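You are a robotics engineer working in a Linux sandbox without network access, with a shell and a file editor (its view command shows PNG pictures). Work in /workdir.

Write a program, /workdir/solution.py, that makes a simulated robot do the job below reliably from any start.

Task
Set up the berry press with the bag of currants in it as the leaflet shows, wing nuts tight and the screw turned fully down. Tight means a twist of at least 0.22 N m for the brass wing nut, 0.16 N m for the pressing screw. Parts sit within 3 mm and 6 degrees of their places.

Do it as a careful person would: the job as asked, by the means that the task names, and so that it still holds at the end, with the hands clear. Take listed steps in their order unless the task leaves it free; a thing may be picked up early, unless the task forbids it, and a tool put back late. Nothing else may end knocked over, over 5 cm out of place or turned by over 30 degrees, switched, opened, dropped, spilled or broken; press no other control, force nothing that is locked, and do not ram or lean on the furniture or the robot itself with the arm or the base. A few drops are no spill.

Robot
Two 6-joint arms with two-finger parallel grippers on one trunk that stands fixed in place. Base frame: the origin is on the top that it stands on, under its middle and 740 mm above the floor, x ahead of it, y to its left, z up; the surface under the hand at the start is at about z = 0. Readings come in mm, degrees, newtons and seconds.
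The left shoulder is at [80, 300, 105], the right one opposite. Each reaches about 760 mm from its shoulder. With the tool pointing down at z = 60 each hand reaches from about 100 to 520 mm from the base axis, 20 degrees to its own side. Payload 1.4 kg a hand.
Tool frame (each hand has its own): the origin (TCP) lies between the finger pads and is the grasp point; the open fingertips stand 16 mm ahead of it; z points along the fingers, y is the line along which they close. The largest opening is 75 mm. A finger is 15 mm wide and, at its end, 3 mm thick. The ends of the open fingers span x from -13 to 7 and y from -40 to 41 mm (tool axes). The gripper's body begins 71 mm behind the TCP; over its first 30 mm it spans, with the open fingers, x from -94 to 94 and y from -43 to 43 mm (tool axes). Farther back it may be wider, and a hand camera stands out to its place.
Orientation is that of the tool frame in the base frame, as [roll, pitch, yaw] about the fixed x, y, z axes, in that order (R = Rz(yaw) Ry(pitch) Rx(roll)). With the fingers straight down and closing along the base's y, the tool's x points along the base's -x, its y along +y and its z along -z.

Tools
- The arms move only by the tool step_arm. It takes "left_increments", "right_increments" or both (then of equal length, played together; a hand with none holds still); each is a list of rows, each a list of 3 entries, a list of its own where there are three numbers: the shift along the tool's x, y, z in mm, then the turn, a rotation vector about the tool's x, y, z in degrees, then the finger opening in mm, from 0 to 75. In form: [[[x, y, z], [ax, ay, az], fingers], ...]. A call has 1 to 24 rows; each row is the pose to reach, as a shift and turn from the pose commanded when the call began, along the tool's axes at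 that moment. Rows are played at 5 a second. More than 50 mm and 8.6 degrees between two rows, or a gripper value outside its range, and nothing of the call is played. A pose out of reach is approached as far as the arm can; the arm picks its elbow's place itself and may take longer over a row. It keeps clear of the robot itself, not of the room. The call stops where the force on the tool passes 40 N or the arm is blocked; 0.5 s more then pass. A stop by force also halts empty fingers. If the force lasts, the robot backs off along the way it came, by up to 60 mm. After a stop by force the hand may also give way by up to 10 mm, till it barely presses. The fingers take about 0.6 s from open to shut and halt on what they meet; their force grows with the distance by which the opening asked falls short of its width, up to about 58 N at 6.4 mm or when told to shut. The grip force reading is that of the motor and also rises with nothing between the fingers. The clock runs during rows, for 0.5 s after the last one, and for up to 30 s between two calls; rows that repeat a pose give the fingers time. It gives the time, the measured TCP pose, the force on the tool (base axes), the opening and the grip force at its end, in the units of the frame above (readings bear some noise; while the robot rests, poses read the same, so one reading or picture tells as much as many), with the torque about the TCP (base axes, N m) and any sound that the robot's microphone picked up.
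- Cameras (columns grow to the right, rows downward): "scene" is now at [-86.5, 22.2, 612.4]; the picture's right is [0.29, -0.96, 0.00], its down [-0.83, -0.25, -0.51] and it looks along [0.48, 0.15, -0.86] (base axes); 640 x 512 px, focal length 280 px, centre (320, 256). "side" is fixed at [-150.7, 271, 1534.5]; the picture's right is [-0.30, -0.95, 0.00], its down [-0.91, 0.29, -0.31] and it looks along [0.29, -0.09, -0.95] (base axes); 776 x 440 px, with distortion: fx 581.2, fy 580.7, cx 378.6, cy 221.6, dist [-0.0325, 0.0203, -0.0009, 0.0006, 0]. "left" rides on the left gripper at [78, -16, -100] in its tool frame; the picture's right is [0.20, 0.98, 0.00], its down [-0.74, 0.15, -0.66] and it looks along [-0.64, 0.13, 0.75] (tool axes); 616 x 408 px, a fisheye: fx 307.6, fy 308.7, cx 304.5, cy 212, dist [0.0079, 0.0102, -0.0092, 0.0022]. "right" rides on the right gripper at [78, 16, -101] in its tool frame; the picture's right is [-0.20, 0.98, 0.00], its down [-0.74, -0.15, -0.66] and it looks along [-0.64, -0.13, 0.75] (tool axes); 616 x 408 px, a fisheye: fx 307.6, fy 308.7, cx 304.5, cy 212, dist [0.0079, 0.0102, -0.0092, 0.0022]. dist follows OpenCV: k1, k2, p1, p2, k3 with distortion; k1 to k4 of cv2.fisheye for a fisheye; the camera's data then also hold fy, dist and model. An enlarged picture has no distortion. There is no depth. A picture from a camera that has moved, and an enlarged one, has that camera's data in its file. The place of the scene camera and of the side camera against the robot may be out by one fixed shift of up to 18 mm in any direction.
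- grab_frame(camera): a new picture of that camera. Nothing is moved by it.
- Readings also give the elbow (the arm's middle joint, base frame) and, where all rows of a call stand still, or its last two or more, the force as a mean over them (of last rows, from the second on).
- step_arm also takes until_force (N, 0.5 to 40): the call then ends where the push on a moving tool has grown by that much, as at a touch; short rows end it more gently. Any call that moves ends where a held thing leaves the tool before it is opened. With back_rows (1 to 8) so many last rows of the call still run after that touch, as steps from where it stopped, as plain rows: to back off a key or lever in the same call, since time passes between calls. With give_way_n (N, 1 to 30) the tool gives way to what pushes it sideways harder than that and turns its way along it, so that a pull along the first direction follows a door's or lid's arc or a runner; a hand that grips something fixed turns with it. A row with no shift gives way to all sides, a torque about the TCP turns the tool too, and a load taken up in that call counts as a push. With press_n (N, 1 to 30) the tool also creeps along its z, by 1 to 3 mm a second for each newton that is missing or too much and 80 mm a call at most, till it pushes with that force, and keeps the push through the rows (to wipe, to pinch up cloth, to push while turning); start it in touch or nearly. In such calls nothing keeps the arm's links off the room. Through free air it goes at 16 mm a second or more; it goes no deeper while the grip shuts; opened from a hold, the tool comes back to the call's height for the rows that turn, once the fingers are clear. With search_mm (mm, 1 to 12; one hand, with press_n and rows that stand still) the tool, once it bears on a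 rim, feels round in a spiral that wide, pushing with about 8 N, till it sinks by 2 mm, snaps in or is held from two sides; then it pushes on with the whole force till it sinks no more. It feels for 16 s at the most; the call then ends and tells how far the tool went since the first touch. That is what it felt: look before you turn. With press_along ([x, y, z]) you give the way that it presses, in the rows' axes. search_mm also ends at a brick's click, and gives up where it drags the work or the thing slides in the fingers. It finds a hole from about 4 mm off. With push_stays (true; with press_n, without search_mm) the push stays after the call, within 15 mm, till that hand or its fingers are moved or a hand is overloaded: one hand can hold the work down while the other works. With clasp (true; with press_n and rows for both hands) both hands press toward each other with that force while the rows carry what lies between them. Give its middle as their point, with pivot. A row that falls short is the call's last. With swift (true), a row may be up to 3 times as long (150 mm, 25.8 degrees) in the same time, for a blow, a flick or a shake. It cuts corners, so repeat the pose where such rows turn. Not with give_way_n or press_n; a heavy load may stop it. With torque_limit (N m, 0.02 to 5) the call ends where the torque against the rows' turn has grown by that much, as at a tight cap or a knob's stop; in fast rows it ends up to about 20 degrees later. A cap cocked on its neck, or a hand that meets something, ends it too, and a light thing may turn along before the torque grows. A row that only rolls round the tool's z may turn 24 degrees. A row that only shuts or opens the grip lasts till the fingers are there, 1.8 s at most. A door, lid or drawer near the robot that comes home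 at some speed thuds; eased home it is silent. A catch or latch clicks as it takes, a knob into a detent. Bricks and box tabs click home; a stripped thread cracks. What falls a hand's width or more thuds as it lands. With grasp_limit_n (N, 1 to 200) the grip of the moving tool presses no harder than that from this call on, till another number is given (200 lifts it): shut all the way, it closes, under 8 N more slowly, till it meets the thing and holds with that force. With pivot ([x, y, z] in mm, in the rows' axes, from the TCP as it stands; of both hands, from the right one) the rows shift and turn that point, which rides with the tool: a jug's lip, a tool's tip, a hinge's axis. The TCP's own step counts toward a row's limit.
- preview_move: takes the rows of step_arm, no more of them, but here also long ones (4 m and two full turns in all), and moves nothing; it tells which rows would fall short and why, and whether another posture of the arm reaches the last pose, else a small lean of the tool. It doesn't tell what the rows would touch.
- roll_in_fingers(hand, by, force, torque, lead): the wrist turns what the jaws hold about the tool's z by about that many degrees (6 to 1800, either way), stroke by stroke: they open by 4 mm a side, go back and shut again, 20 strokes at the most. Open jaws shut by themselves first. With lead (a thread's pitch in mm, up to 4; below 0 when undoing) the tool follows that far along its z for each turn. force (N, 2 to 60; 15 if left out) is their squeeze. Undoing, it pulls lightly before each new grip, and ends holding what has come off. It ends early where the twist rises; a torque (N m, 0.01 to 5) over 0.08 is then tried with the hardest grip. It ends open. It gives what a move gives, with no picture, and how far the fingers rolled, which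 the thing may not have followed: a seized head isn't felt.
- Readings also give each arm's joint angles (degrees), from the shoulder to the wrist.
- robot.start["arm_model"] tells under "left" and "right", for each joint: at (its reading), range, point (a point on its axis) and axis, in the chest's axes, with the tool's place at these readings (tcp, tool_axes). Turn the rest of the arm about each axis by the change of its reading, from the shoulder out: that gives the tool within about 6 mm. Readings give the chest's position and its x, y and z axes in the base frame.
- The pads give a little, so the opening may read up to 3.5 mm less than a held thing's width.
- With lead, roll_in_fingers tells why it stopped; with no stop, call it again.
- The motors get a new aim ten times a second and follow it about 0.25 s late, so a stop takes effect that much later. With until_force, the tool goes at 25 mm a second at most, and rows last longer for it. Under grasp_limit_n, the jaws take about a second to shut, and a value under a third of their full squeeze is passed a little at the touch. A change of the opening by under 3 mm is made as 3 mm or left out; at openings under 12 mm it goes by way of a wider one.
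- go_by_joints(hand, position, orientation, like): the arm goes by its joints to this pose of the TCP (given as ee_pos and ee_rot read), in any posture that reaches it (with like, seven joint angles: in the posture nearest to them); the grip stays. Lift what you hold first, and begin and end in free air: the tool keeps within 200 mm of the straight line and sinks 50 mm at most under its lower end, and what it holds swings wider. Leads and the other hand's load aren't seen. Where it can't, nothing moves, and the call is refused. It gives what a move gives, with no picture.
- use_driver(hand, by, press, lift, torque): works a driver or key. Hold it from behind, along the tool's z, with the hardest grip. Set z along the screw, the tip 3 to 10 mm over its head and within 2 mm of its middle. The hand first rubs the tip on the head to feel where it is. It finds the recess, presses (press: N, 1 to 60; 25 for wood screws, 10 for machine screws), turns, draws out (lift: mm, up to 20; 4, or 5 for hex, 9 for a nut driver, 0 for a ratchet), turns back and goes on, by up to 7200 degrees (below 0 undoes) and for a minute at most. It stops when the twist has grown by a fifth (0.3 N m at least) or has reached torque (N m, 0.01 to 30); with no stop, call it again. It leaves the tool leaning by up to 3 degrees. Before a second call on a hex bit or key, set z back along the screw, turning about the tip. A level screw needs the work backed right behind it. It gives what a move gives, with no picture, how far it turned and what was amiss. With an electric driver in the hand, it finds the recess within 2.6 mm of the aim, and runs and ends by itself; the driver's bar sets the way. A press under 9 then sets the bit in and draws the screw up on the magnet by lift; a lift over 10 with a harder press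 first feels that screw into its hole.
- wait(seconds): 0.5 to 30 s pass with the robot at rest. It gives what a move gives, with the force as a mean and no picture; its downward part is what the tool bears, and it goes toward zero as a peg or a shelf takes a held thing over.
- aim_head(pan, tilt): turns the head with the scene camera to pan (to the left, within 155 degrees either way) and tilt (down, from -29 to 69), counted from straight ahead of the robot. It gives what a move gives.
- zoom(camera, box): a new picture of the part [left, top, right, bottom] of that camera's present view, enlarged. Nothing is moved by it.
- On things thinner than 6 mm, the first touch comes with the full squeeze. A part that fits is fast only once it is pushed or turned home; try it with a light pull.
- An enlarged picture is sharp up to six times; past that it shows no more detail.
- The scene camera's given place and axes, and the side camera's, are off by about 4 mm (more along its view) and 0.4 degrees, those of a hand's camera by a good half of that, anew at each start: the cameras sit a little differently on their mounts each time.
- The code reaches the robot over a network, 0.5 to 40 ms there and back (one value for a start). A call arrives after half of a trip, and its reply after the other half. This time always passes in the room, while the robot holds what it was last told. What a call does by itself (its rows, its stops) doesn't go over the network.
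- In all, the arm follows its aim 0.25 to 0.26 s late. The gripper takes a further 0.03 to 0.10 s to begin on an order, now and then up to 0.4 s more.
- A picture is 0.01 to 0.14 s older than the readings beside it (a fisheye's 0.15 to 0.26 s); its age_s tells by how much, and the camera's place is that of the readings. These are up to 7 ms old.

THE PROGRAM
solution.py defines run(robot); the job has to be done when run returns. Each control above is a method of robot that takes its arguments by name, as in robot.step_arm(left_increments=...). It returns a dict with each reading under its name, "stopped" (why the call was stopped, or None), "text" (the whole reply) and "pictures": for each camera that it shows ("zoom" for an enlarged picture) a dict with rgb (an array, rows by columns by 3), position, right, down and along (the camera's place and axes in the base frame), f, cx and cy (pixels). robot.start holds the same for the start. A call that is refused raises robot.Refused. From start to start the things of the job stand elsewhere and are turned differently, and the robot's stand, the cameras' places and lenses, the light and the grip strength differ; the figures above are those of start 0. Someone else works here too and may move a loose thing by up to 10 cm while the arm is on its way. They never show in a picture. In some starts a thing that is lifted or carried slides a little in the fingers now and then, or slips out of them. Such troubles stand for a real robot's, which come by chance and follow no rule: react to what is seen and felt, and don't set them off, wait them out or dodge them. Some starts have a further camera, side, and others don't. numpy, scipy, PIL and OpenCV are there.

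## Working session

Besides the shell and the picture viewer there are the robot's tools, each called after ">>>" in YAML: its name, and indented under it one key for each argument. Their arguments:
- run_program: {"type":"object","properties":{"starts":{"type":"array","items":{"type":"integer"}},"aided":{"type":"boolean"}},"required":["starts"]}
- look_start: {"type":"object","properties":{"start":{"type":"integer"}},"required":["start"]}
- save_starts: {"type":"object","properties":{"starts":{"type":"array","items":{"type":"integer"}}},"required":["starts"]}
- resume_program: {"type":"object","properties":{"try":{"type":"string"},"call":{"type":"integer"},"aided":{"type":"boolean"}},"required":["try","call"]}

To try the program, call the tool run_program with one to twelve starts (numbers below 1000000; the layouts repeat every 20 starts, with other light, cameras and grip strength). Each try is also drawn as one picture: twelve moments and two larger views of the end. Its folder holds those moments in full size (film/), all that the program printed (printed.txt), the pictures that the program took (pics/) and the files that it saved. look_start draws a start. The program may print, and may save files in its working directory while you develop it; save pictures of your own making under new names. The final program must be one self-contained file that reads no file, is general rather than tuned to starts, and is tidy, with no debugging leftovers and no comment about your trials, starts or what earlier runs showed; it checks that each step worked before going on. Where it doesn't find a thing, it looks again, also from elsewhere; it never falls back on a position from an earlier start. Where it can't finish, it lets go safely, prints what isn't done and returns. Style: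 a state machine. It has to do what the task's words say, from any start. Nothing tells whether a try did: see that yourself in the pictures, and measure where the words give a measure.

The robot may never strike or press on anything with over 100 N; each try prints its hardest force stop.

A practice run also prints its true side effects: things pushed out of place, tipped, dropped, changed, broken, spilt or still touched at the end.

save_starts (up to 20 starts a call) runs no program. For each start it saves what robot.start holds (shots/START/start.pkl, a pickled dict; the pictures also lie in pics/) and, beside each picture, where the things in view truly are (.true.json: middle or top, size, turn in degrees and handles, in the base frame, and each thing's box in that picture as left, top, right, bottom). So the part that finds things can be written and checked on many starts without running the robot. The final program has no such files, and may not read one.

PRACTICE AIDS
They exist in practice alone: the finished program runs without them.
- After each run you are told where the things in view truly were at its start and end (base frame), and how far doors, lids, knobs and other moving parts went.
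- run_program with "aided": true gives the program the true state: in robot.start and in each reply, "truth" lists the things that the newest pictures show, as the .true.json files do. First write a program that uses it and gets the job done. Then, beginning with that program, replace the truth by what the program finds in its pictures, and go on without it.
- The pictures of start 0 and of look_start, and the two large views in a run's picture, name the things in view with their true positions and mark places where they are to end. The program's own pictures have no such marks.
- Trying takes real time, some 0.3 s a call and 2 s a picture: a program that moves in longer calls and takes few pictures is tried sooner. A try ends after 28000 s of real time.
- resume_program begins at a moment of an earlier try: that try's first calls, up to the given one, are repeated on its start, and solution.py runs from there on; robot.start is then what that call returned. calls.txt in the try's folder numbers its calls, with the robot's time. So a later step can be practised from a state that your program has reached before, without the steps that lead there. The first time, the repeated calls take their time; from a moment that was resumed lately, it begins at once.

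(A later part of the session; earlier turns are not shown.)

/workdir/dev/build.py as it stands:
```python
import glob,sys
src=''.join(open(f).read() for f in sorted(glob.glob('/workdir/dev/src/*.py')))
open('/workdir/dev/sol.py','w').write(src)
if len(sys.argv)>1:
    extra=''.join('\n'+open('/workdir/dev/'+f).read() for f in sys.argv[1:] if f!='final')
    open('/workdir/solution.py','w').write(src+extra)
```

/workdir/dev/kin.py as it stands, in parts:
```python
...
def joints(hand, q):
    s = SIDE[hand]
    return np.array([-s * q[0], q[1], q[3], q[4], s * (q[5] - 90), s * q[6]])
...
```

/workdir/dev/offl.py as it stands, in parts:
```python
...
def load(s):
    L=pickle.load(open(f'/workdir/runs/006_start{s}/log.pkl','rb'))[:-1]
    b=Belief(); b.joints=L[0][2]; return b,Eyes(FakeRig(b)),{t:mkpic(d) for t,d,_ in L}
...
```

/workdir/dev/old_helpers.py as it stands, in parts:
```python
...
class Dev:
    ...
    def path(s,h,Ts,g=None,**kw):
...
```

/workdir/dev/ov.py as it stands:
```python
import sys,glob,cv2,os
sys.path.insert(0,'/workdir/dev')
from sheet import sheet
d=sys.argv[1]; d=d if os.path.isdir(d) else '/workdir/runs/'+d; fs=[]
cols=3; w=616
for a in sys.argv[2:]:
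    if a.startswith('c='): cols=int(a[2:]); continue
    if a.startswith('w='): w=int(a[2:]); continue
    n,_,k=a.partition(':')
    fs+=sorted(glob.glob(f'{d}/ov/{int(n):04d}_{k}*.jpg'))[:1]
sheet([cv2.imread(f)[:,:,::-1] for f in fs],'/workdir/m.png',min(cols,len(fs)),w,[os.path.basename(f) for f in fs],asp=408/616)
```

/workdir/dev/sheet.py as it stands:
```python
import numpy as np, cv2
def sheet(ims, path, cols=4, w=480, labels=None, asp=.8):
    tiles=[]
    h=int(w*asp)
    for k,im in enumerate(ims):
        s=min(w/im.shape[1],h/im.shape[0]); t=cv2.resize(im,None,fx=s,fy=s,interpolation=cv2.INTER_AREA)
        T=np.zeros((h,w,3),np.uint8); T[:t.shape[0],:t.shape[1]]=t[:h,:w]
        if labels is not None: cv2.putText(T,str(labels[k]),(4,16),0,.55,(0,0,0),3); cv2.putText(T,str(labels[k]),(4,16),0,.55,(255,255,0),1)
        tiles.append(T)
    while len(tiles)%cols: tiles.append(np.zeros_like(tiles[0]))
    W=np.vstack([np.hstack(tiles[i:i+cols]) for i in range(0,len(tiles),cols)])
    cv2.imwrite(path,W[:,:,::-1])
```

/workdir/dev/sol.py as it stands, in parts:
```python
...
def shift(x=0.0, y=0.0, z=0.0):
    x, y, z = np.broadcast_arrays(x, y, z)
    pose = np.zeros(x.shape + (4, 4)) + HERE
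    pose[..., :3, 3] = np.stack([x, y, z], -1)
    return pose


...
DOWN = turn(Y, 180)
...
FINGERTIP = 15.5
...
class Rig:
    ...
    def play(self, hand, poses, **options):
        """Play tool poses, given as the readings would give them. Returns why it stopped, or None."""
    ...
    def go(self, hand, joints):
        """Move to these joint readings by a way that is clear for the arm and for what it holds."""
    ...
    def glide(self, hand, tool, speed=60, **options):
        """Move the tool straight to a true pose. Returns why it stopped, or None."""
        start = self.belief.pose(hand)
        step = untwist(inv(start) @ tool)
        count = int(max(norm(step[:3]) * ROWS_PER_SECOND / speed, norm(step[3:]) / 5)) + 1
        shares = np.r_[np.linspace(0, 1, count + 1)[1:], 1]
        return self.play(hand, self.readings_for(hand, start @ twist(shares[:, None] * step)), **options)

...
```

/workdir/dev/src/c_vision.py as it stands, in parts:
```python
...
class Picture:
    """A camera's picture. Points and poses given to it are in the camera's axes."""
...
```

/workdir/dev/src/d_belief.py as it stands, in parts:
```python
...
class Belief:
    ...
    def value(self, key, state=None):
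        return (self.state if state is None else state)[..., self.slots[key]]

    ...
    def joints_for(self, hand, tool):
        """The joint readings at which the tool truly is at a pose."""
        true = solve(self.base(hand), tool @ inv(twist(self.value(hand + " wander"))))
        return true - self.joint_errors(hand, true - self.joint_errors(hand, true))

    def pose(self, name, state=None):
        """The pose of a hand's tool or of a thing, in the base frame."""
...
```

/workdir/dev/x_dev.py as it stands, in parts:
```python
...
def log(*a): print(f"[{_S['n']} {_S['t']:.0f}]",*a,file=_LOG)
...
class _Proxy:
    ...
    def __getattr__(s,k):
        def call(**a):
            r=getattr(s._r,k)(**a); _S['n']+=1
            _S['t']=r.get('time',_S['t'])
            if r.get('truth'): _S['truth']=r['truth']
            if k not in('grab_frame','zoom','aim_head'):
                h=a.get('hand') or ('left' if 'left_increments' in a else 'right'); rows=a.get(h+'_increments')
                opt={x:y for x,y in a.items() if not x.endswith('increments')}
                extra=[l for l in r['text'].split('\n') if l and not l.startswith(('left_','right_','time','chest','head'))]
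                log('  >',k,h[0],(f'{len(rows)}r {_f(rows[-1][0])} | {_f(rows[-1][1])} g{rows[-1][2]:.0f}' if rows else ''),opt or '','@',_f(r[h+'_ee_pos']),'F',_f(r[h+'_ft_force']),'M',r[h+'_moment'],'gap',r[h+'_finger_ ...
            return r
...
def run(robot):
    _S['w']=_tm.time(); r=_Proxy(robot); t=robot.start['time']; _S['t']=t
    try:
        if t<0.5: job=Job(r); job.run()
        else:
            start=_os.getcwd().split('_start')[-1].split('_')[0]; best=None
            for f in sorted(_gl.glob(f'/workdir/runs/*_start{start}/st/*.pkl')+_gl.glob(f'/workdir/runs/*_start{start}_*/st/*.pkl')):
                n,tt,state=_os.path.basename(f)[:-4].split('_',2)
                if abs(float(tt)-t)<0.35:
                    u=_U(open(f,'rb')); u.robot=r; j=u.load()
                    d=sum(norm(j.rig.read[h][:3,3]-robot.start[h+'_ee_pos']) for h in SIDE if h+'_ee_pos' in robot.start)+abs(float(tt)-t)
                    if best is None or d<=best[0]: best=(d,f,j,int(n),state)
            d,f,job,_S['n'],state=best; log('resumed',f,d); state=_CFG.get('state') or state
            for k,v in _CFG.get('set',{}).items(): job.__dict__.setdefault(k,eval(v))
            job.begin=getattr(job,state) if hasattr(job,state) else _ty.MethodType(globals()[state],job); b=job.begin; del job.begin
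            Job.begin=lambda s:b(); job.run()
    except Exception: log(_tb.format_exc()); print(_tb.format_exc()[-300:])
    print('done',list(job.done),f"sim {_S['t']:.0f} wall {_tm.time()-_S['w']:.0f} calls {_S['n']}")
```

View /workdir/m.png

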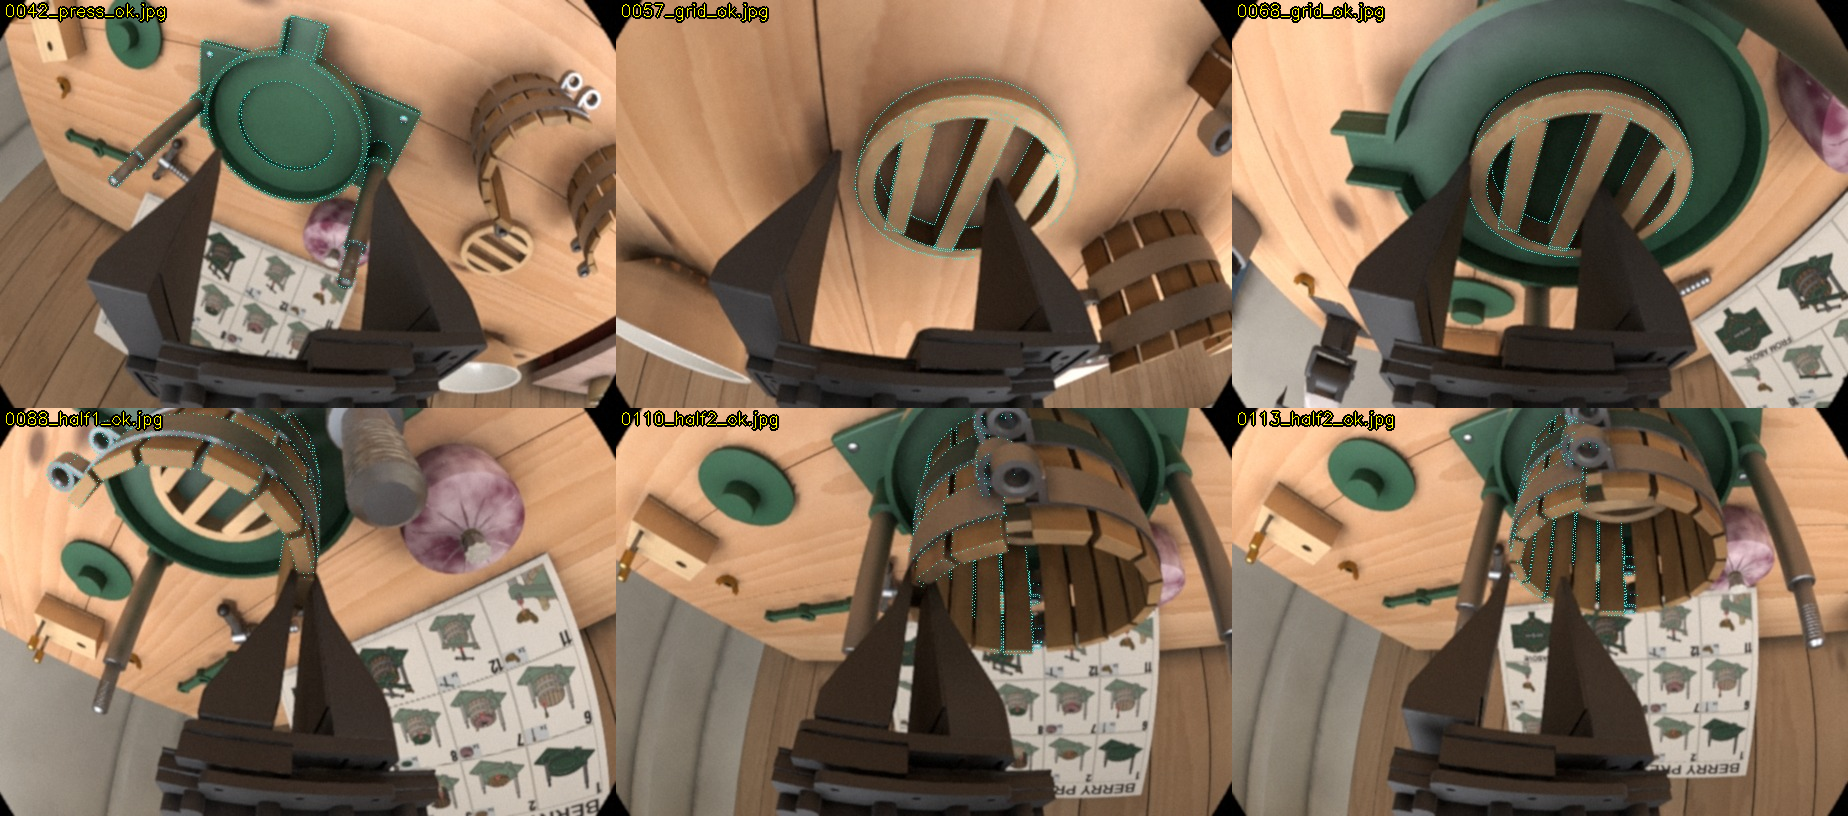

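```bash
cd /workdir/dev; python3 - <<'E'
s=open('x_dev.py').read()
s=s.replace("not l.startswith(('left_','right_','time','chest','head'))]","not l.startswith(('left_','right_','time','chest','head','left joints allow','right joints allow'))]")
s=s.replace("'M',r[h+'_moment'],'gap'","'M',' '.join(f'{x:.2f}' for x in r[h+'_moment']),'gap'")
s=s.replace("opt={x:y for x,y in a.items() if not x.endswith('increments')}","opt=' '.join(f'{x}={np.round(y,2) if not isinstance(y,str) else y}' for x,y in a.items() if not x.endswith('increments'))")
s=s.replace("except Exception: log(_tb.format_exc()); print(_tb.format_exc()[-300:])","except Exception as e: log(_tb.format_exc()); print(repr(e)[:200])")
open('x_dev.py','w').write(s)
E
cat > x_exp.py <<'E'
def exp(s):
    r=s.rig; b=s.belief; h='left'; r.asked_gap[h]=0
    T=shift(200,200,FINGERTIP+6)@DOWN
    r.go(h,b.joints_for(h,shift(z=30)@T)); r.glide(h,T)
    def d(x=0,y=0,z=0,n=2,**o): r.play(h,np.array([shift(x,y,z)@r.read[h]]*n),**o); log('   true',b.pose(h)[:3,3]-(0,0,FINGERTIP))
    for k in range(7): d(z=-1.5)
    d(); d(); log('lift'); d(z=8); d(z=-14,n=3); r.robot.wait(seconds=2); d(); d(z=-5); d(z=-5); d(z=-10); d(); d(x=10); d(x=10); d(y=10,z=-2); d(y=10,z=-2);d(z=15)
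    log('small')
    for k in range(4): d(x=.5)
    for k in range(4): d(y=-.5)
    for k in range(3): d(y=1)
    for k in range(3): d()
    log('guard')
    for f in (2,4,8):
        r.glide(h,shift(z=5)@T); r.glide(h,shift(z=-20)@T,15,until_force=f); log('   true',b.pose(h)[:3,3]-(0,0,FINGERTIP)); d()
    log('press')
    r.glide(h,shift(z=-3)@T); d(n=10,press_n=3); d(n=10,press_n=8); d(z=20)
E
echo '{"draw":1,"stop":3,"state":"exp","states":["calibrate","plan","approach","grasp","carry","fit","release"]}' > cfg.json; python3 build.py x_dev.py x_exp.py; ls ../runs/007_start0/st | head -3
```

```text
0027_21.20_calibrate.pkl
0050_79.60_plan.pkl
0053_86.90_grasp.pkl
```

>>> resume_program:
  try: "007_start0"
  call: 50

```text
start 0: the program ran to its end; ended at 139 s after 51 calls; force stops 2, the hardest at 51 N; side effects: none; picture: runs/008_start0/film.png
truly, at the start (base frame, mm): wooden drain grid middle [413.0, 452.0, 8.0], turned -98.0 degrees; stave basket half middle [258.0, 351.0, 45.0], turned 93.0 degrees; stave basket half middle [253.0, 495.0, 45.0], turned 85.0 degrees; brass-headed pin middle [248.0, -223.0, 47.0], turned -80.0 degrees; brass-headed pin middle [258.0, -279.0, 47.0], turned -80.0 degrees; tied bag of currants middle [484.0, 250.0, 37.0], turned 4.0 degrees; green pressing disc middle [298.0, -83.0, 14.0], turned 94.0 degrees; green yoke middle [535.0, -211.0, 9.0], turned -88.0 degrees; brass wing nut middle [68.0, -123.0, 11.0], turned 105.0 degrees; brass wing nut middle [414.0, -279.0, 11.0], turned 6.0 degrees; pressing screw middle [510.0, -7.0, 10.0], turned -31.0 degrees; pin holder middle [291.0, -245.0, 20.0], turned -80.0 degrees; berry press leaflet middle [703.0, 104.0, 133.0], turned -90.0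 degrees
truly, at the end (base frame, mm): wooden drain grid middle [413.0, 452.0, 8.0], turned -98.0 degrees; stave basket half middle [258.0, 351.0, 45.0], turned 93.0 degrees; stave basket half middle [253.0, 495.0, 45.0], turned 85.0 degrees; brass-headed pin middle [248.0, -223.0, 47.0], turned -80.0 degrees; brass-headed pin middle [258.0, -279.0, 47.0], turned -80.0 degrees; tied bag of currants middle [484.0, 250.0, 37.0], turned 4.0 degrees; green pressing disc middle [298.0, -83.0, 14.0], turned 94.0 degrees; green yoke middle [535.0, -211.0, 9.0], turned -88.0 degrees; brass wing nut middle [68.0, -123.0, 11.0], turned 105.0 degrees; brass wing nut middle [414.0, -279.0, 11.0], turned 6.0 degrees; pressing screw middle [510.0, -7.0, 10.0], turned -31.0 degrees
done [] sim 139 wall 49 calls 101
```

```bash
cd /workdir/runs/008_start0; cut -c1-260 log.txt | sed 's/> step_arm l//; s/| 0.0 0.0 0.0 g0//; s/gap 0.[0-9] [0-9.]*//' | awk '/true/{printf " %s %s %s %s\n",$4,$5,$6,$7; next}{printf "\n%s",$0}' | grep -v '^$' | sed 's/| -*0.0 -*0.0 -*0.0 g0//; s/M [-0-9. ]*//'
```

```text
[50 80] resumed /workdir/runs/007_start0/st/0050_79.60_plan.pkl 0.5552692767855772
[51 84]    19r -77.2 -151.0 74.5 | 41.0 22.7 -114.6 g0  @ 203.1 196.9 53.3 F -1.3 -0.4 -0.7 
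[52 86]    4r 2.3 -0.6 30.9 | 0.3 0.7 -0.6 g0  @ 202.0 196.2 23.2 F -0.6 0.0 1.2 
[53 87]    2r 0.0 0.0 1.5   @ 201.8 196.2 21.6 F -0.5 0.4 1.1 [200.1 200.2 5.3] 
[54 88]    2r 0.0 0.0 1.5   @ 202.3 196.1 20.1 F -0.9 0.1 1.6 [200.6 200.1 3.8] 
[55 88]    2r 0.0 0.0 1.5   @ 202.0 196.0 18.6 F -0.9 0.5 1.5 [200.3 200. 2.3] 
[56 89]    2r 0.0 0.0 1.5   @ 202.8 196.0 16.8 F -0.3 -1.0 1.8 [201.1 200. 0.5] 
[57 90]    2r 0.0 0.0 1.5   @ 202.5 195.7 16.4 F 1.0 0.1 8.1 [200.8 199.8 0.1] 
[58 91]    2r 0.0 0.0 1.5   @ 202.5 195.9 16.3 F 2.8 -0.5 14.7 [200.8 199.9 -0. ]
[59 92]    2r 0.0 0.0 1.5   @ 202.3 195.8 16.0 F 0.7 0.8 18.7 [200.6 199.8 -0.3] 
[60 93]    2r 0.0 -0.0 0.0   @ 202.3 195.8 16.0 F 1.9 0.0 17.7 [200.6 199.8 -0.3] 
[61 94]    2r 0.0 -0.0 0.0   @ 202.3 195.8 16.0 F 2.2 0.4 17.2 [200.6 199.8 -0.3] 
[61 94] lift
[62 95]    2r -0.1 -0.1 -8.0   @ 201.8 195.9 19.1 F -0.7 0.3 -2.6 [200.1 199.9 2.8] 
[63 96]    3r 0.2 0.3 14.0   @ 199.4 197.0 13.1 F 5.6 1.0 28.9 [197.7 201. -3.1] 
[64 99]   > wait r  seconds=2 @ -215.1 -696.7 180.0 F 0.0 -0.2 -0.1 gap 75.1 0.1  
[65 100]    2r 0.0 -0.0 0.0   @ 199.4 197.0 13.0 F 3.4 1.6 30.8 [197.7 201. -3.2] 
[66 100]    2r 0.0 0.1 5.0   @ 199.5 195.7 16.1 F 2.1 0.9 18.5 gap 1.1 6.4 stopped in row 2 (left hand): the force on the tool passed its limit at 51 N (the readings are from after the stop); the commanded pose is [197.8 199.7 -0.2] 
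[67 102]    2r 0.0 0.1 5.0   @ 197.3 197.4 13.5 F 2.5 -0.1 26.3 gap 1.1 6.4  stops so far: 1, the hardest at 51 N [195.7 201.3 -2.7] 
[68 102]    2r -0.1 0.2 10.0   @ 199.4 196.3 16.4 F 1.6 0.5 16.7 stopped in row 2 (left hand): the force on the tool passed its limit at 45 N (the readings are from after the stop); the commanded pose  [197.7 200.3 0.2] 
[69 103]    2r -0.0 0.0 0.0   @ 199.4 196.3 16.4 F 2.0 1.6 18.1 stops so far: 2, the hardest at 51 N [197.7 200.3 0.2] 
[70 104]    2r -10.0 0.2 -0.0   @ 201.7 197.6 16.0 F -0.7 -0.5 14.2 stops so far: 2, the hardest at 51 N [200. 201.4 -0.1] 
[71 105]    2r -10.0 0.2 -0.4   @ 203.0 198.1 16.4 F -4.9 -0.1 6.7 stops so far: 2, the hardest at 51 N [201.4 201.7 0.4] 
[72 106]    2r 0.0 10.0 1.8   @ 203.2 199.9 16.3 F 0.1 -4.9 11.3 stops so far: 2, the hardest at 51 N [201.5 203.4 0.3] 
[73 107]    2r -0.1 10.1 1.4   @ 203.1 201.4 16.0 F -0.6 -7.5 12.5 stops so far: 2, the hardest at 51 N [201.2 204.6 0.1] 
[74 108]    2r 1.3 -1.5 -14.9   @ 215.3 215.6 23.6 F 0.2 -0.6 -1.4 stops so far: 2, the hardest at 51 N [213.1 218.9 7.5] 
[74 108] small
[75 109]    2r -0.5 0.0 -0.0   @ 216.2 215.2 24.3 F -1.0 0.0 -2.2 stops so far: 2, the hardest at 51 N [214. 218.5 8.2] 
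[76 110]    2r -0.5 0.0 -0.0   @ 216.2 215.2 24.3 F 0.1 -0.8 -1.3 stops so far: 2, the hardest at 51 N [214. 218.5 8.2] 
[77 111]    2r -0.5 0.0 -0.0   @ 216.7 215.6 24.3 F -2.8 0.2 -0.9 stops so far: 2, the hardest at 51 N [214.5 218.9 8.2] 
[78 112]    2r -0.5 0.0 -0.0   @ 217.6 215.2 24.2 F -2.4 0.4 -0.2 stops so far: 2, the hardest at 51 N [215.4 218.5 8.1] 
[79 113]    2r -0.0 -0.5 0.0   @ 217.7 215.2 24.2 F -2.8 0.2 -1.2 stops so far: 2, the hardest at 51 N [215.5 218.5 8.1] 
[80 114]    2r -0.0 -0.5 0.0   @ 217.7 214.7 24.2 F -2.6 0.5 -1.0 stops so far: 2, the hardest at 51 N [215.5 218. 8.1] 
[81 115]    2r -0.0 -0.5 0.0   @ 217.8 214.7 24.3 F -2.0 1.3 -0.3 stops so far: 2, the hardest at 51 N [215.6 218. 8.2] 
[82 116]    2r -0.0 -0.5 0.0   @ 217.6 213.7 24.5 F 1.0 0.3 0.6 stops so far: 2, the hardest at 51 N [215.4 217.1 8.4] 
[83 116]    2r 0.0 1.0 -0.0   @ 217.8 214.0 24.6 F 0.5 -0.7 0.8 stops so far: 2, the hardest at 51 N [215.6 217.3 8.5] 
[84 117]    2r 0.0 1.0 -0.0   @ 218.0 214.8 24.5 F -0.6 -1.0 -0.8 stops so far: 2, the hardest at 51 N [215.8 218.1 8.4] 
[85 118]    2r 0.0 1.0 -0.0   @ 218.2 215.5 24.5 F 1.7 -1.7 0.0 stops so far: 2, the hardest at 51 N [216. 218.8 8.4] 
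[86 119]    2r 0.0 0.0 0.0   @ 218.2 215.5 24.5 F 2.2 -1.0 -0.3 stops so far: 2, the hardest at 51 N [216. 218.8 8.4] 
[87 120]    2r 0.0 0.0 0.0   @ 218.2 215.5 24.5 F 2.1 -1.8 -0.5 stops so far: 2, the hardest at 51 N [216. 218.8 8.4] 
[88 121]    2r 0.0 0.0 0.0   @ 218.2 215.6 24.5 F 1.8 -1.8 -1.1 stops so far: 2, the hardest at 51 N [216. 218.9 8.4] 
[88 121] guard
[89 122]    4r 16.1 -20.0 -2.1 | -0.3 -1.9 0.5 g0  @ 201.2 198.0 26.8 F 2.7 0.0 0.3 stops so far: 2, the hardest at 51 N
[90 124]    10r -0.3 -1.7 24.5 | 0.2 -0.3 -0.3 g0 until_force=2 @ 200.7 197.7 24.9 F -1.7 1.5 -1.6 stopped in row 3 (left hand): the force on the tool changed by as much as was asked; the commanded pose now lies on the [199. 201.7 8.6] 
[91 124]    2r 0.0 0.0 0.0   @ 201.2 198.0 24.6 F 1.7 -0.6 0.4 stops so far: 2, the hardest at 51 N [199.4 202. 8.3] 
[92 126]    2r -0.7 -2.1 -2.7 | 0.3 0.1 -0.2 g0  @ 202.9 195.9 27.7 F -2.3 1.8 -0.8 stops so far: 2, the hardest at 51 N
[93 127]    10r 1.8 0.4 25.4 | 0.0 0.3 -0.1 g0 until_force=4 @ 202.5 195.8 17.0 F 0.8 0.6 0.8 stopped in row 6 (left hand): the force on the tool changed by as much as was asked; the commanded pose now lies on the row' [200.8 199.9 0.6] 
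[94 128]    2r 0.0 0.0 0.0   @ 202.0 195.3 17.2 F 2.5 0.1 1.2 stops so far: 2, the hardest at 51 N [200.3 199.4 0.8] 
[95 129]    2r 0.1 0.5 -10.2 | -0.1 0.3 -0.2 g0  @ 202.1 196.6 26.6 F 0.2 -0.9 -1.8 stops so far: 2, the hardest at 51 N
[96 131]    10r 0.8 -0.2 24.3 | -0.0 -0.1 0.3 g0 until_force=8 @ 201.6 196.2 17.0 F 1.7 0.7 1.4 stopped in row 6 (left hand): the force on the tool changed by as much as was asked; the commanded pose now lies on the ro [199.9 200.2 0.7] 
[97 132]    2r 0.0 0.0 0.0   @ 201.7 196.2 17.0 F 0.1 -0.6 2.5 stops so far: 2, the hardest at 51 N [200. 200.2 0.7] 
[97 132] press
[98 133]    2r -0.1 -0.3 -2.3 | -0.0 -0.1 0.2 g0  @ 202.2 195.5 18.6 F -0.1 1.9 -1.8 stops so far: 2, the hardest at 51 N
[99 135]    10r 0.0 0.0 0.0  press_n=3 @ 201.6 195.7 16.7 F 0.2 0.1 6.0 stops so far: 2, the hardest at 51 N [199.9 199.8 0.4] 
[100 138]    10r 0.0 0.0 0.0  press_n=8 @ 201.5 195.7 16.5 F 1.9 -0.2 8.4 stops so far: 2, the hardest at 51 N [199.8 199.8 0.2] 
[101 139]    2r -0.3 -0.4 -20.0   @ 200.8 196.2 33.5 F -0.3 0.7 -1.5 stops so far: 2, the hardest at 51 N [199.1 200.2 17.2] 
```

```bash
cd /workdir/runs/008_start0; grep "stopped in" log.txt | cut -c120-900; python3 - <<'E'
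import pickle
d=pickle.load(open('/workdir/shots/0/start.pkl','rb')); print(list(d)); print(d['text'][:200])
E
grep -n "commanded" /workdir/runs/00[2-6]*/printed.txt | head -5 | cut -c1-400; cat /workdir/dev/old_helpers.py | head -40
```

```text
.4 stopped in row 2 (left hand): the force on the tool passed its limit at 51 N (the readings are from after the stop); the commanded pose is now the measured one stops so far: 1, the hardest at 51 N / stopped in row 2 (left hand): the force on the tool passed its limit at 51 N (the readings are from after the stop); the commanded pose is now the measured one
 1.8 stopped in row 2 (left hand): the force on the tool passed its limit at 45 N (the readings are from after the stop); the commanded pose is now the measured one stops so far: 2, the hardest at 51 N / stopped in row 2 (left hand): the force on the tool passed its limit at 45 N (the readings are from after the stop); the commanded pose is now the measured one
0.04 0.01 gap 0.0 0.2 stopped in row 3 (left hand): the force on the tool changed by as much as was asked; the commanded pose now lies on the row's line, as far along as the tool got stops so far: 2, the hardest at 51 N / stopped in row 3 (left hand): the force on the tool changed by as much as was asked; the commanded pose now lies on the row's line, as far along as the tool got
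0.02 gap 0.0 0.0 stopped in row 6 (left hand): the force on the tool changed by as much as was asked; the commanded pose now lies on the row's line, as far along as the tool got stops so far: 2, the hardest at 51 N / stopped in row 6 (left hand): the force on the tool changed by as much as was asked; the commanded pose now lies on the row's line, as far along as the tool got
3 0.00 gap 0.0 0.0 stopped in row 6 (left hand): the force on the tool changed by as much as was asked; the commanded pose now lies on the row's line, as far along as the tool got stops so far: 2, the hardest at 51 N / stopped in row 6 (left hand): the force on the tool changed by as much as was asked; the commanded pose now lies on the row's line, as far along as the tool got
['stopped', 'text', 'time', 'left_ee_pos', 'left_ee_rot', 'left_ft_force', 'left_moment', 'left_finger_gap', 'left_grasp_force', 'left_joint angles', 'left_elbow', 'right_ee_pos', 'right_ee_rot', 'right_ft_force', 'right_moment', 'right_finger_gap', 'right_grasp_force', 'right_joint angles', 'right_elbow', 'chest position', 'chest axes', 'head pan, tilt', 'pictures', 'arm_model']
time: 0.0
left_ee_pos: [398.9, 296.9, 123.8]
left_ee_rot: [-179.7, 0.2, -179.9]
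left_ft_force: [-0.7, -0.2, 0.2]
left_moment: [-0.01, 0.0, 0.03]
left_finger_gap: 75.1
left_grasp_force: 0.0
left_joint 
import time, os, pickle
class Dev:
    def __init__(s, robot):
        s.robot=robot; s.r=robot.start; s.C={h:read_pose(s.r,h) for h in SIDE}; s.g={h:75 for h in SIDE}; s.log=[]; s.t0=time.time()
    def path(s,h,Ts,g=None,**kw):
        if g is not None: s.g[h]=g
        for i in range(0,len(Ts),24):
            rows=[]
            for T in Ts[i:i+24]:
                D=inv(s.C[h])@T; rows.append([D[:3,3].tolist(),np.degrees(rotvec(D[:3,:3])).tolist(),s.g[h]])
            s.r=s.robot.step_arm(**{h+'_increments':rows},**kw); s.C[h]=Ts[i:i+24][-1]
            if s.r['stopped']: print('STOP',s.r['stopped']); break
        return s.r
    def line(s,h,T,step=45,**kw):
        A=s.C[h]; v=rotvec(A[:3,:3].T@T[:3,:3])
        n=max(1,int(np.ceil(max(np.linalg.norm(T[:3,3]-A[:3,3])/step,np.degrees(np.linalg.norm(v))/8))))
        return s.path(h,[pose(A[:3,:3]@rot(v*k/n),A[:3,3]+(T[:3,3]-A[:3,3])*k/n) for k in range(1,n+1)],**kw)
    def jmove(s,h,T):
        q0=ik(h,s.C[h]); q1=ik(h,T)
        for n in range(1,200):
            Ts=[fk(h,q0+(q1-q0)*k/n) for k in range(n+1)]
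            if all(np.linalg.norm(a[:3,3]-b[:3,3])<48 and np.degrees(np.linalg.norm(rotvec(a[:3,:3].T@b[:3,:3])))<8.4 for a,b in zip(Ts,Ts[1:])): break
        return s.path(h,Ts[1:]+[Ts[-1]])
    def shot(s,tag,cam,at=None,size=None):
        r=s.robot.grab_frame(camera=cam); p=r['pictures'][cam]
        rd={k:v for k,v in s.r.items() if k not in('pictures','text','arm_model')}
        if at is None: s.log.append((tag,cam,p,rd)); return p
        c=np.array([p['right'],p['down'],p['along']])@(np.array(at)-p['position'])
        if p.get('model')=='fisheye':
            th=np.arctan2(np.hypot(*c[:2]),c[2]); uv=c[:2]/np.hypot(*c[:2])*th*p['f']
        else: uv=c[:2]/c[2]*p['f']
        uv=uv+[p['cx'],p['cy']]; H,W=p['rgb'].shape[:2]
        hh=max(size/2/np.linalg.norm(c)*p['f'],H/12); hw=hh*W/H
        box=[max(0,uv[0]-hw),max(0,uv[1]-hh),min(W,uv[0]+hw),min(H,uv[1]+hh)]
        try: z=s.robot.zoom(camera=cam,box=[float(b) for b in box])['pictures']['zoom']
        except s.robot.Refused as e: print(tag,e); return
        s.log.append((tag,cam,z,rd))
        if cam in SIDE: s.log.append((tag+'_full',cam,p,rd))
        return z
    def save(s): pickle.dump(s.log,open('log.pkl','wb'))
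```

```bash
cd /workdir/dev; export OMP_NUM_THREADS=1; cat >> offl.py <<'E'
import os
class _U(pickle.Unpickler):
    def persistent_load(s,i): return None if i=='robot' else getattr(sol,i[2:])
def state(run,n=None):
    fs=sorted(glob.glob(f'/workdir/runs/{run}/st/*.pkl')); fs=[f for f in fs if n is None or int(os.path.basename(f)[:4])<=n]
    return _U(open(fs[-1],'rb')).load()
def picture(run,n):
    f=glob.glob(f'/workdir/runs/{run}/pics/{n:03d}_*.json')[0]; d=json.load(open(f)); d['rgb']=cv2.imread(f[:-4]+'png')[:,:,::-1].copy()
    c=f[:-5].split('_')[-1]; return Picture('scene' if c=='zoom' else c,d)
E
python3 - <<'E'
from offl import *
for r in ('007_start0','007_start3','007_start10'):
  for n in (50,None):
    j=state(r,n); b=j.belief; sd=np.sqrt(np.diag(b.covariance))
    for h in ('left',): print(r,n,h,b.value(h+' mount'),sd[b.slots[h+' mount']],b.value(h+' zeros'))
j=state('007_start0',110); print(j.belief.joints['left'])
E
ls ../runs/007_start0/pics | head -40 | tr '\n' ' '; cat ../runs/007_start0/pics/042_left.json; grep -n "^\[\(7[0-9]\|8.\|9.\) " ../runs/007_start10/log.txt | cut -c1-200 | tail -8
```

```text
007_start0 50 left [ 0.79  0.1   0.43 -0.17  0.05 -0.02] [0.73 1.07 1.53 0.13 0.18 0.2 ] [ 0.26  0.55 -0.22  1.23  0.31  1.3 ]
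007_start0 None left [ 1.35  1.45 -0.96 -0.   -0.   -0.1 ] [0.42 0.78 0.94 0.09 0.16 0.17] [ 0.09  0.51 -0.21  1.62  0.    1.54]
007_start3 50 left [ 0.3   1.57 -0.42  0.01 -0.03  0.01] [0.71 0.87 1.34 0.12 0.18 0.2 ] [ 0.37 -0.48  0.21 -0.34 -1.61 -3.18]
007_start3 None left [ 0.24  1.36  0.14  0.03 -0.   -0.05] [0.44 0.68 1.02 0.1  0.16 0.17] [ 0.44 -0.2   0.08 -0.37 -1.61 -3.32]
007_start10 50 left [-0. -0. -0. -0. -0. -0.] [1.8  1.8  3.5  0.25 0.25 0.25] [-0. -0. -0. -0. -0. -0.]
007_start10 None left [ 0.32  1.21 -0.88 -0.05 -0.26 -0.11] [0.55 0.76 1.28 0.12 0.17 0.19] [-0.15 -0.15  0.41 -2.82 -0.34 -1.92]
[-37.81  -3.84 107.42  48.49   0.2    2.83]
000_left.json 000_left.png 000_right.json 000_right.png 000_scene.json 000_scene.png 000_side.json 000_side.png 007_zoom.json 007_zoom.png 008_zoom.json 008_zoom.png 010_scene.json 010_scene.png 011_zoom.json 011_zoom.png 013_scene.json 013_scene.png 014_zoom.json 014_zoom.png 015_zoom.json 015_zoom.png 016_zoom.json 016_zoom.png 017_zoom.json 017_zoom.png 018_zoom.json 018_zoom.png 020_scene.json 020_scene.png 021_zoom.json 021_zoom.png 022_zoom.json 022_zoom.png 023_zoom.json 023_zoom.png 024_zoom.json 024_zoom.png 026_scene.json 026_scene.png 77:[71 98] == approach | left half half 1 right lean 16 w6.4 cost 1.1 final True wall 111
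78:[72 104]   > step_arm l 24r 751.1 -110.7 -247.3 | -65.6 -10.9 -139.6 g42  @ 182.0 733.0 253.7 F -0.3 -3.4 -3.9 M [0.0, 0.01, -0.01] gap 42.0 0.0  left joints allow a turn about the tool's z of: [11
79:[73 107]   > step_arm l 11r 210.6 340.3 -70.4 | -37.7 3.1 -46.6 g42  @ -214.5 690.2 175.3 F -1.8 3.1 2.7 M [0.01, 0.03, -0.02] gap 42.0 0.1  left joints allow a turn about the tool's z of: [120.0, 
80:[74 112]   > step_arm r 24r 576.1 311.5 -448.1 | -72.6 6.9 -115.4 g22  @ 457.9 -279.1 148.3 F -5.1 -2.2 -2.3 M [0.02, -0.06, 0.02] gap 22.0 0.0  right joints allow a turn about the tool's z of: [13
81:[75 116]   > step_arm r 13r 240.3 375.6 -103.8 | -28.7 8.0 -74.0 g22  @ 128.5 41.8 142.6 F -0.2 -0.1 1.1 M [0.06, -0.01, -0.01] gap 22.0 0.1  right joints allow a turn about the tool's z of: [130.0
82:[76 116]     see r half 1 NO q0.19 n863 inn 4.1 -2.1 0.6 -0.4 1.0 1.4 | on table 0.6 -1.7 0.0 0.0 0.0 -0.7 | at 187.1 57.5 0.0
83:[76 116] !! Trouble not seen
84:[76 116] Traceback (most recent call last):cat: ../runs/007_start0/pics/042_left.json: No such file or directory
```

```bash
cd /workdir/runs/007_start10; grep -E "see [lr] (press|grid|half)|==" log.txt | cut -c1-60 | awk '{print $1,$2,$3,$4,$5,$6}' | tr '\n' ';'; python3 /workdir/dev/ov.py 007_start10 30 40 47 53 70 76 w=500
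```

```text
[28 21] == calibrate | grid;[31 37] see r press OK;[33 41] see r press OK;[35 43] see r press OK;[37 48] see r press OK;[39 50] see r press OK;[44 64] see l press OK;[46 66] see l press OK;[48 68] see l press OK;[50 73] see l press OK;[52 76] see l press OK;[52 76] == plan | grid;[52 76] == approach | grid;[54 80] see l grid OK;[54 80] == grasp | grid;[56 81] see l grid OK;[58 82] see l grid OK;[62 87] see l grid OK;[62 87] == carry | grid;[64 92] see l grid OK;[64 92] see l press OK;[64 92] == fit | grid;[66 94] see l grid OK;[66 94] see l press OK;[68 96] see l grid OK;[68 96] see l press OK;[68 96] == release | grid;[71 98] see l grid OK;[71 98] see l press OK;[71 98] == plan | left;[71 98] == approach | left;[76 116] see r half 1;
```

View /workdir/m.png

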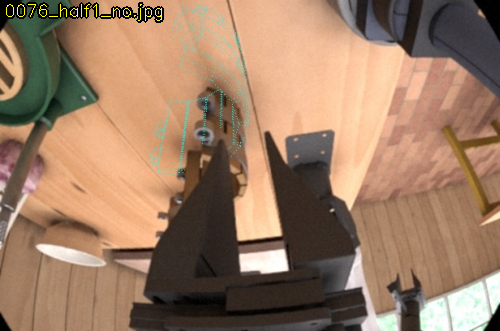

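```bash
cd /workdir/runs/007_start10; python3 /workdir/dev/ov.py 007_start10 31 39 44 48 52 54 64 71 w=480 c=4
```

```text
(no output)
```

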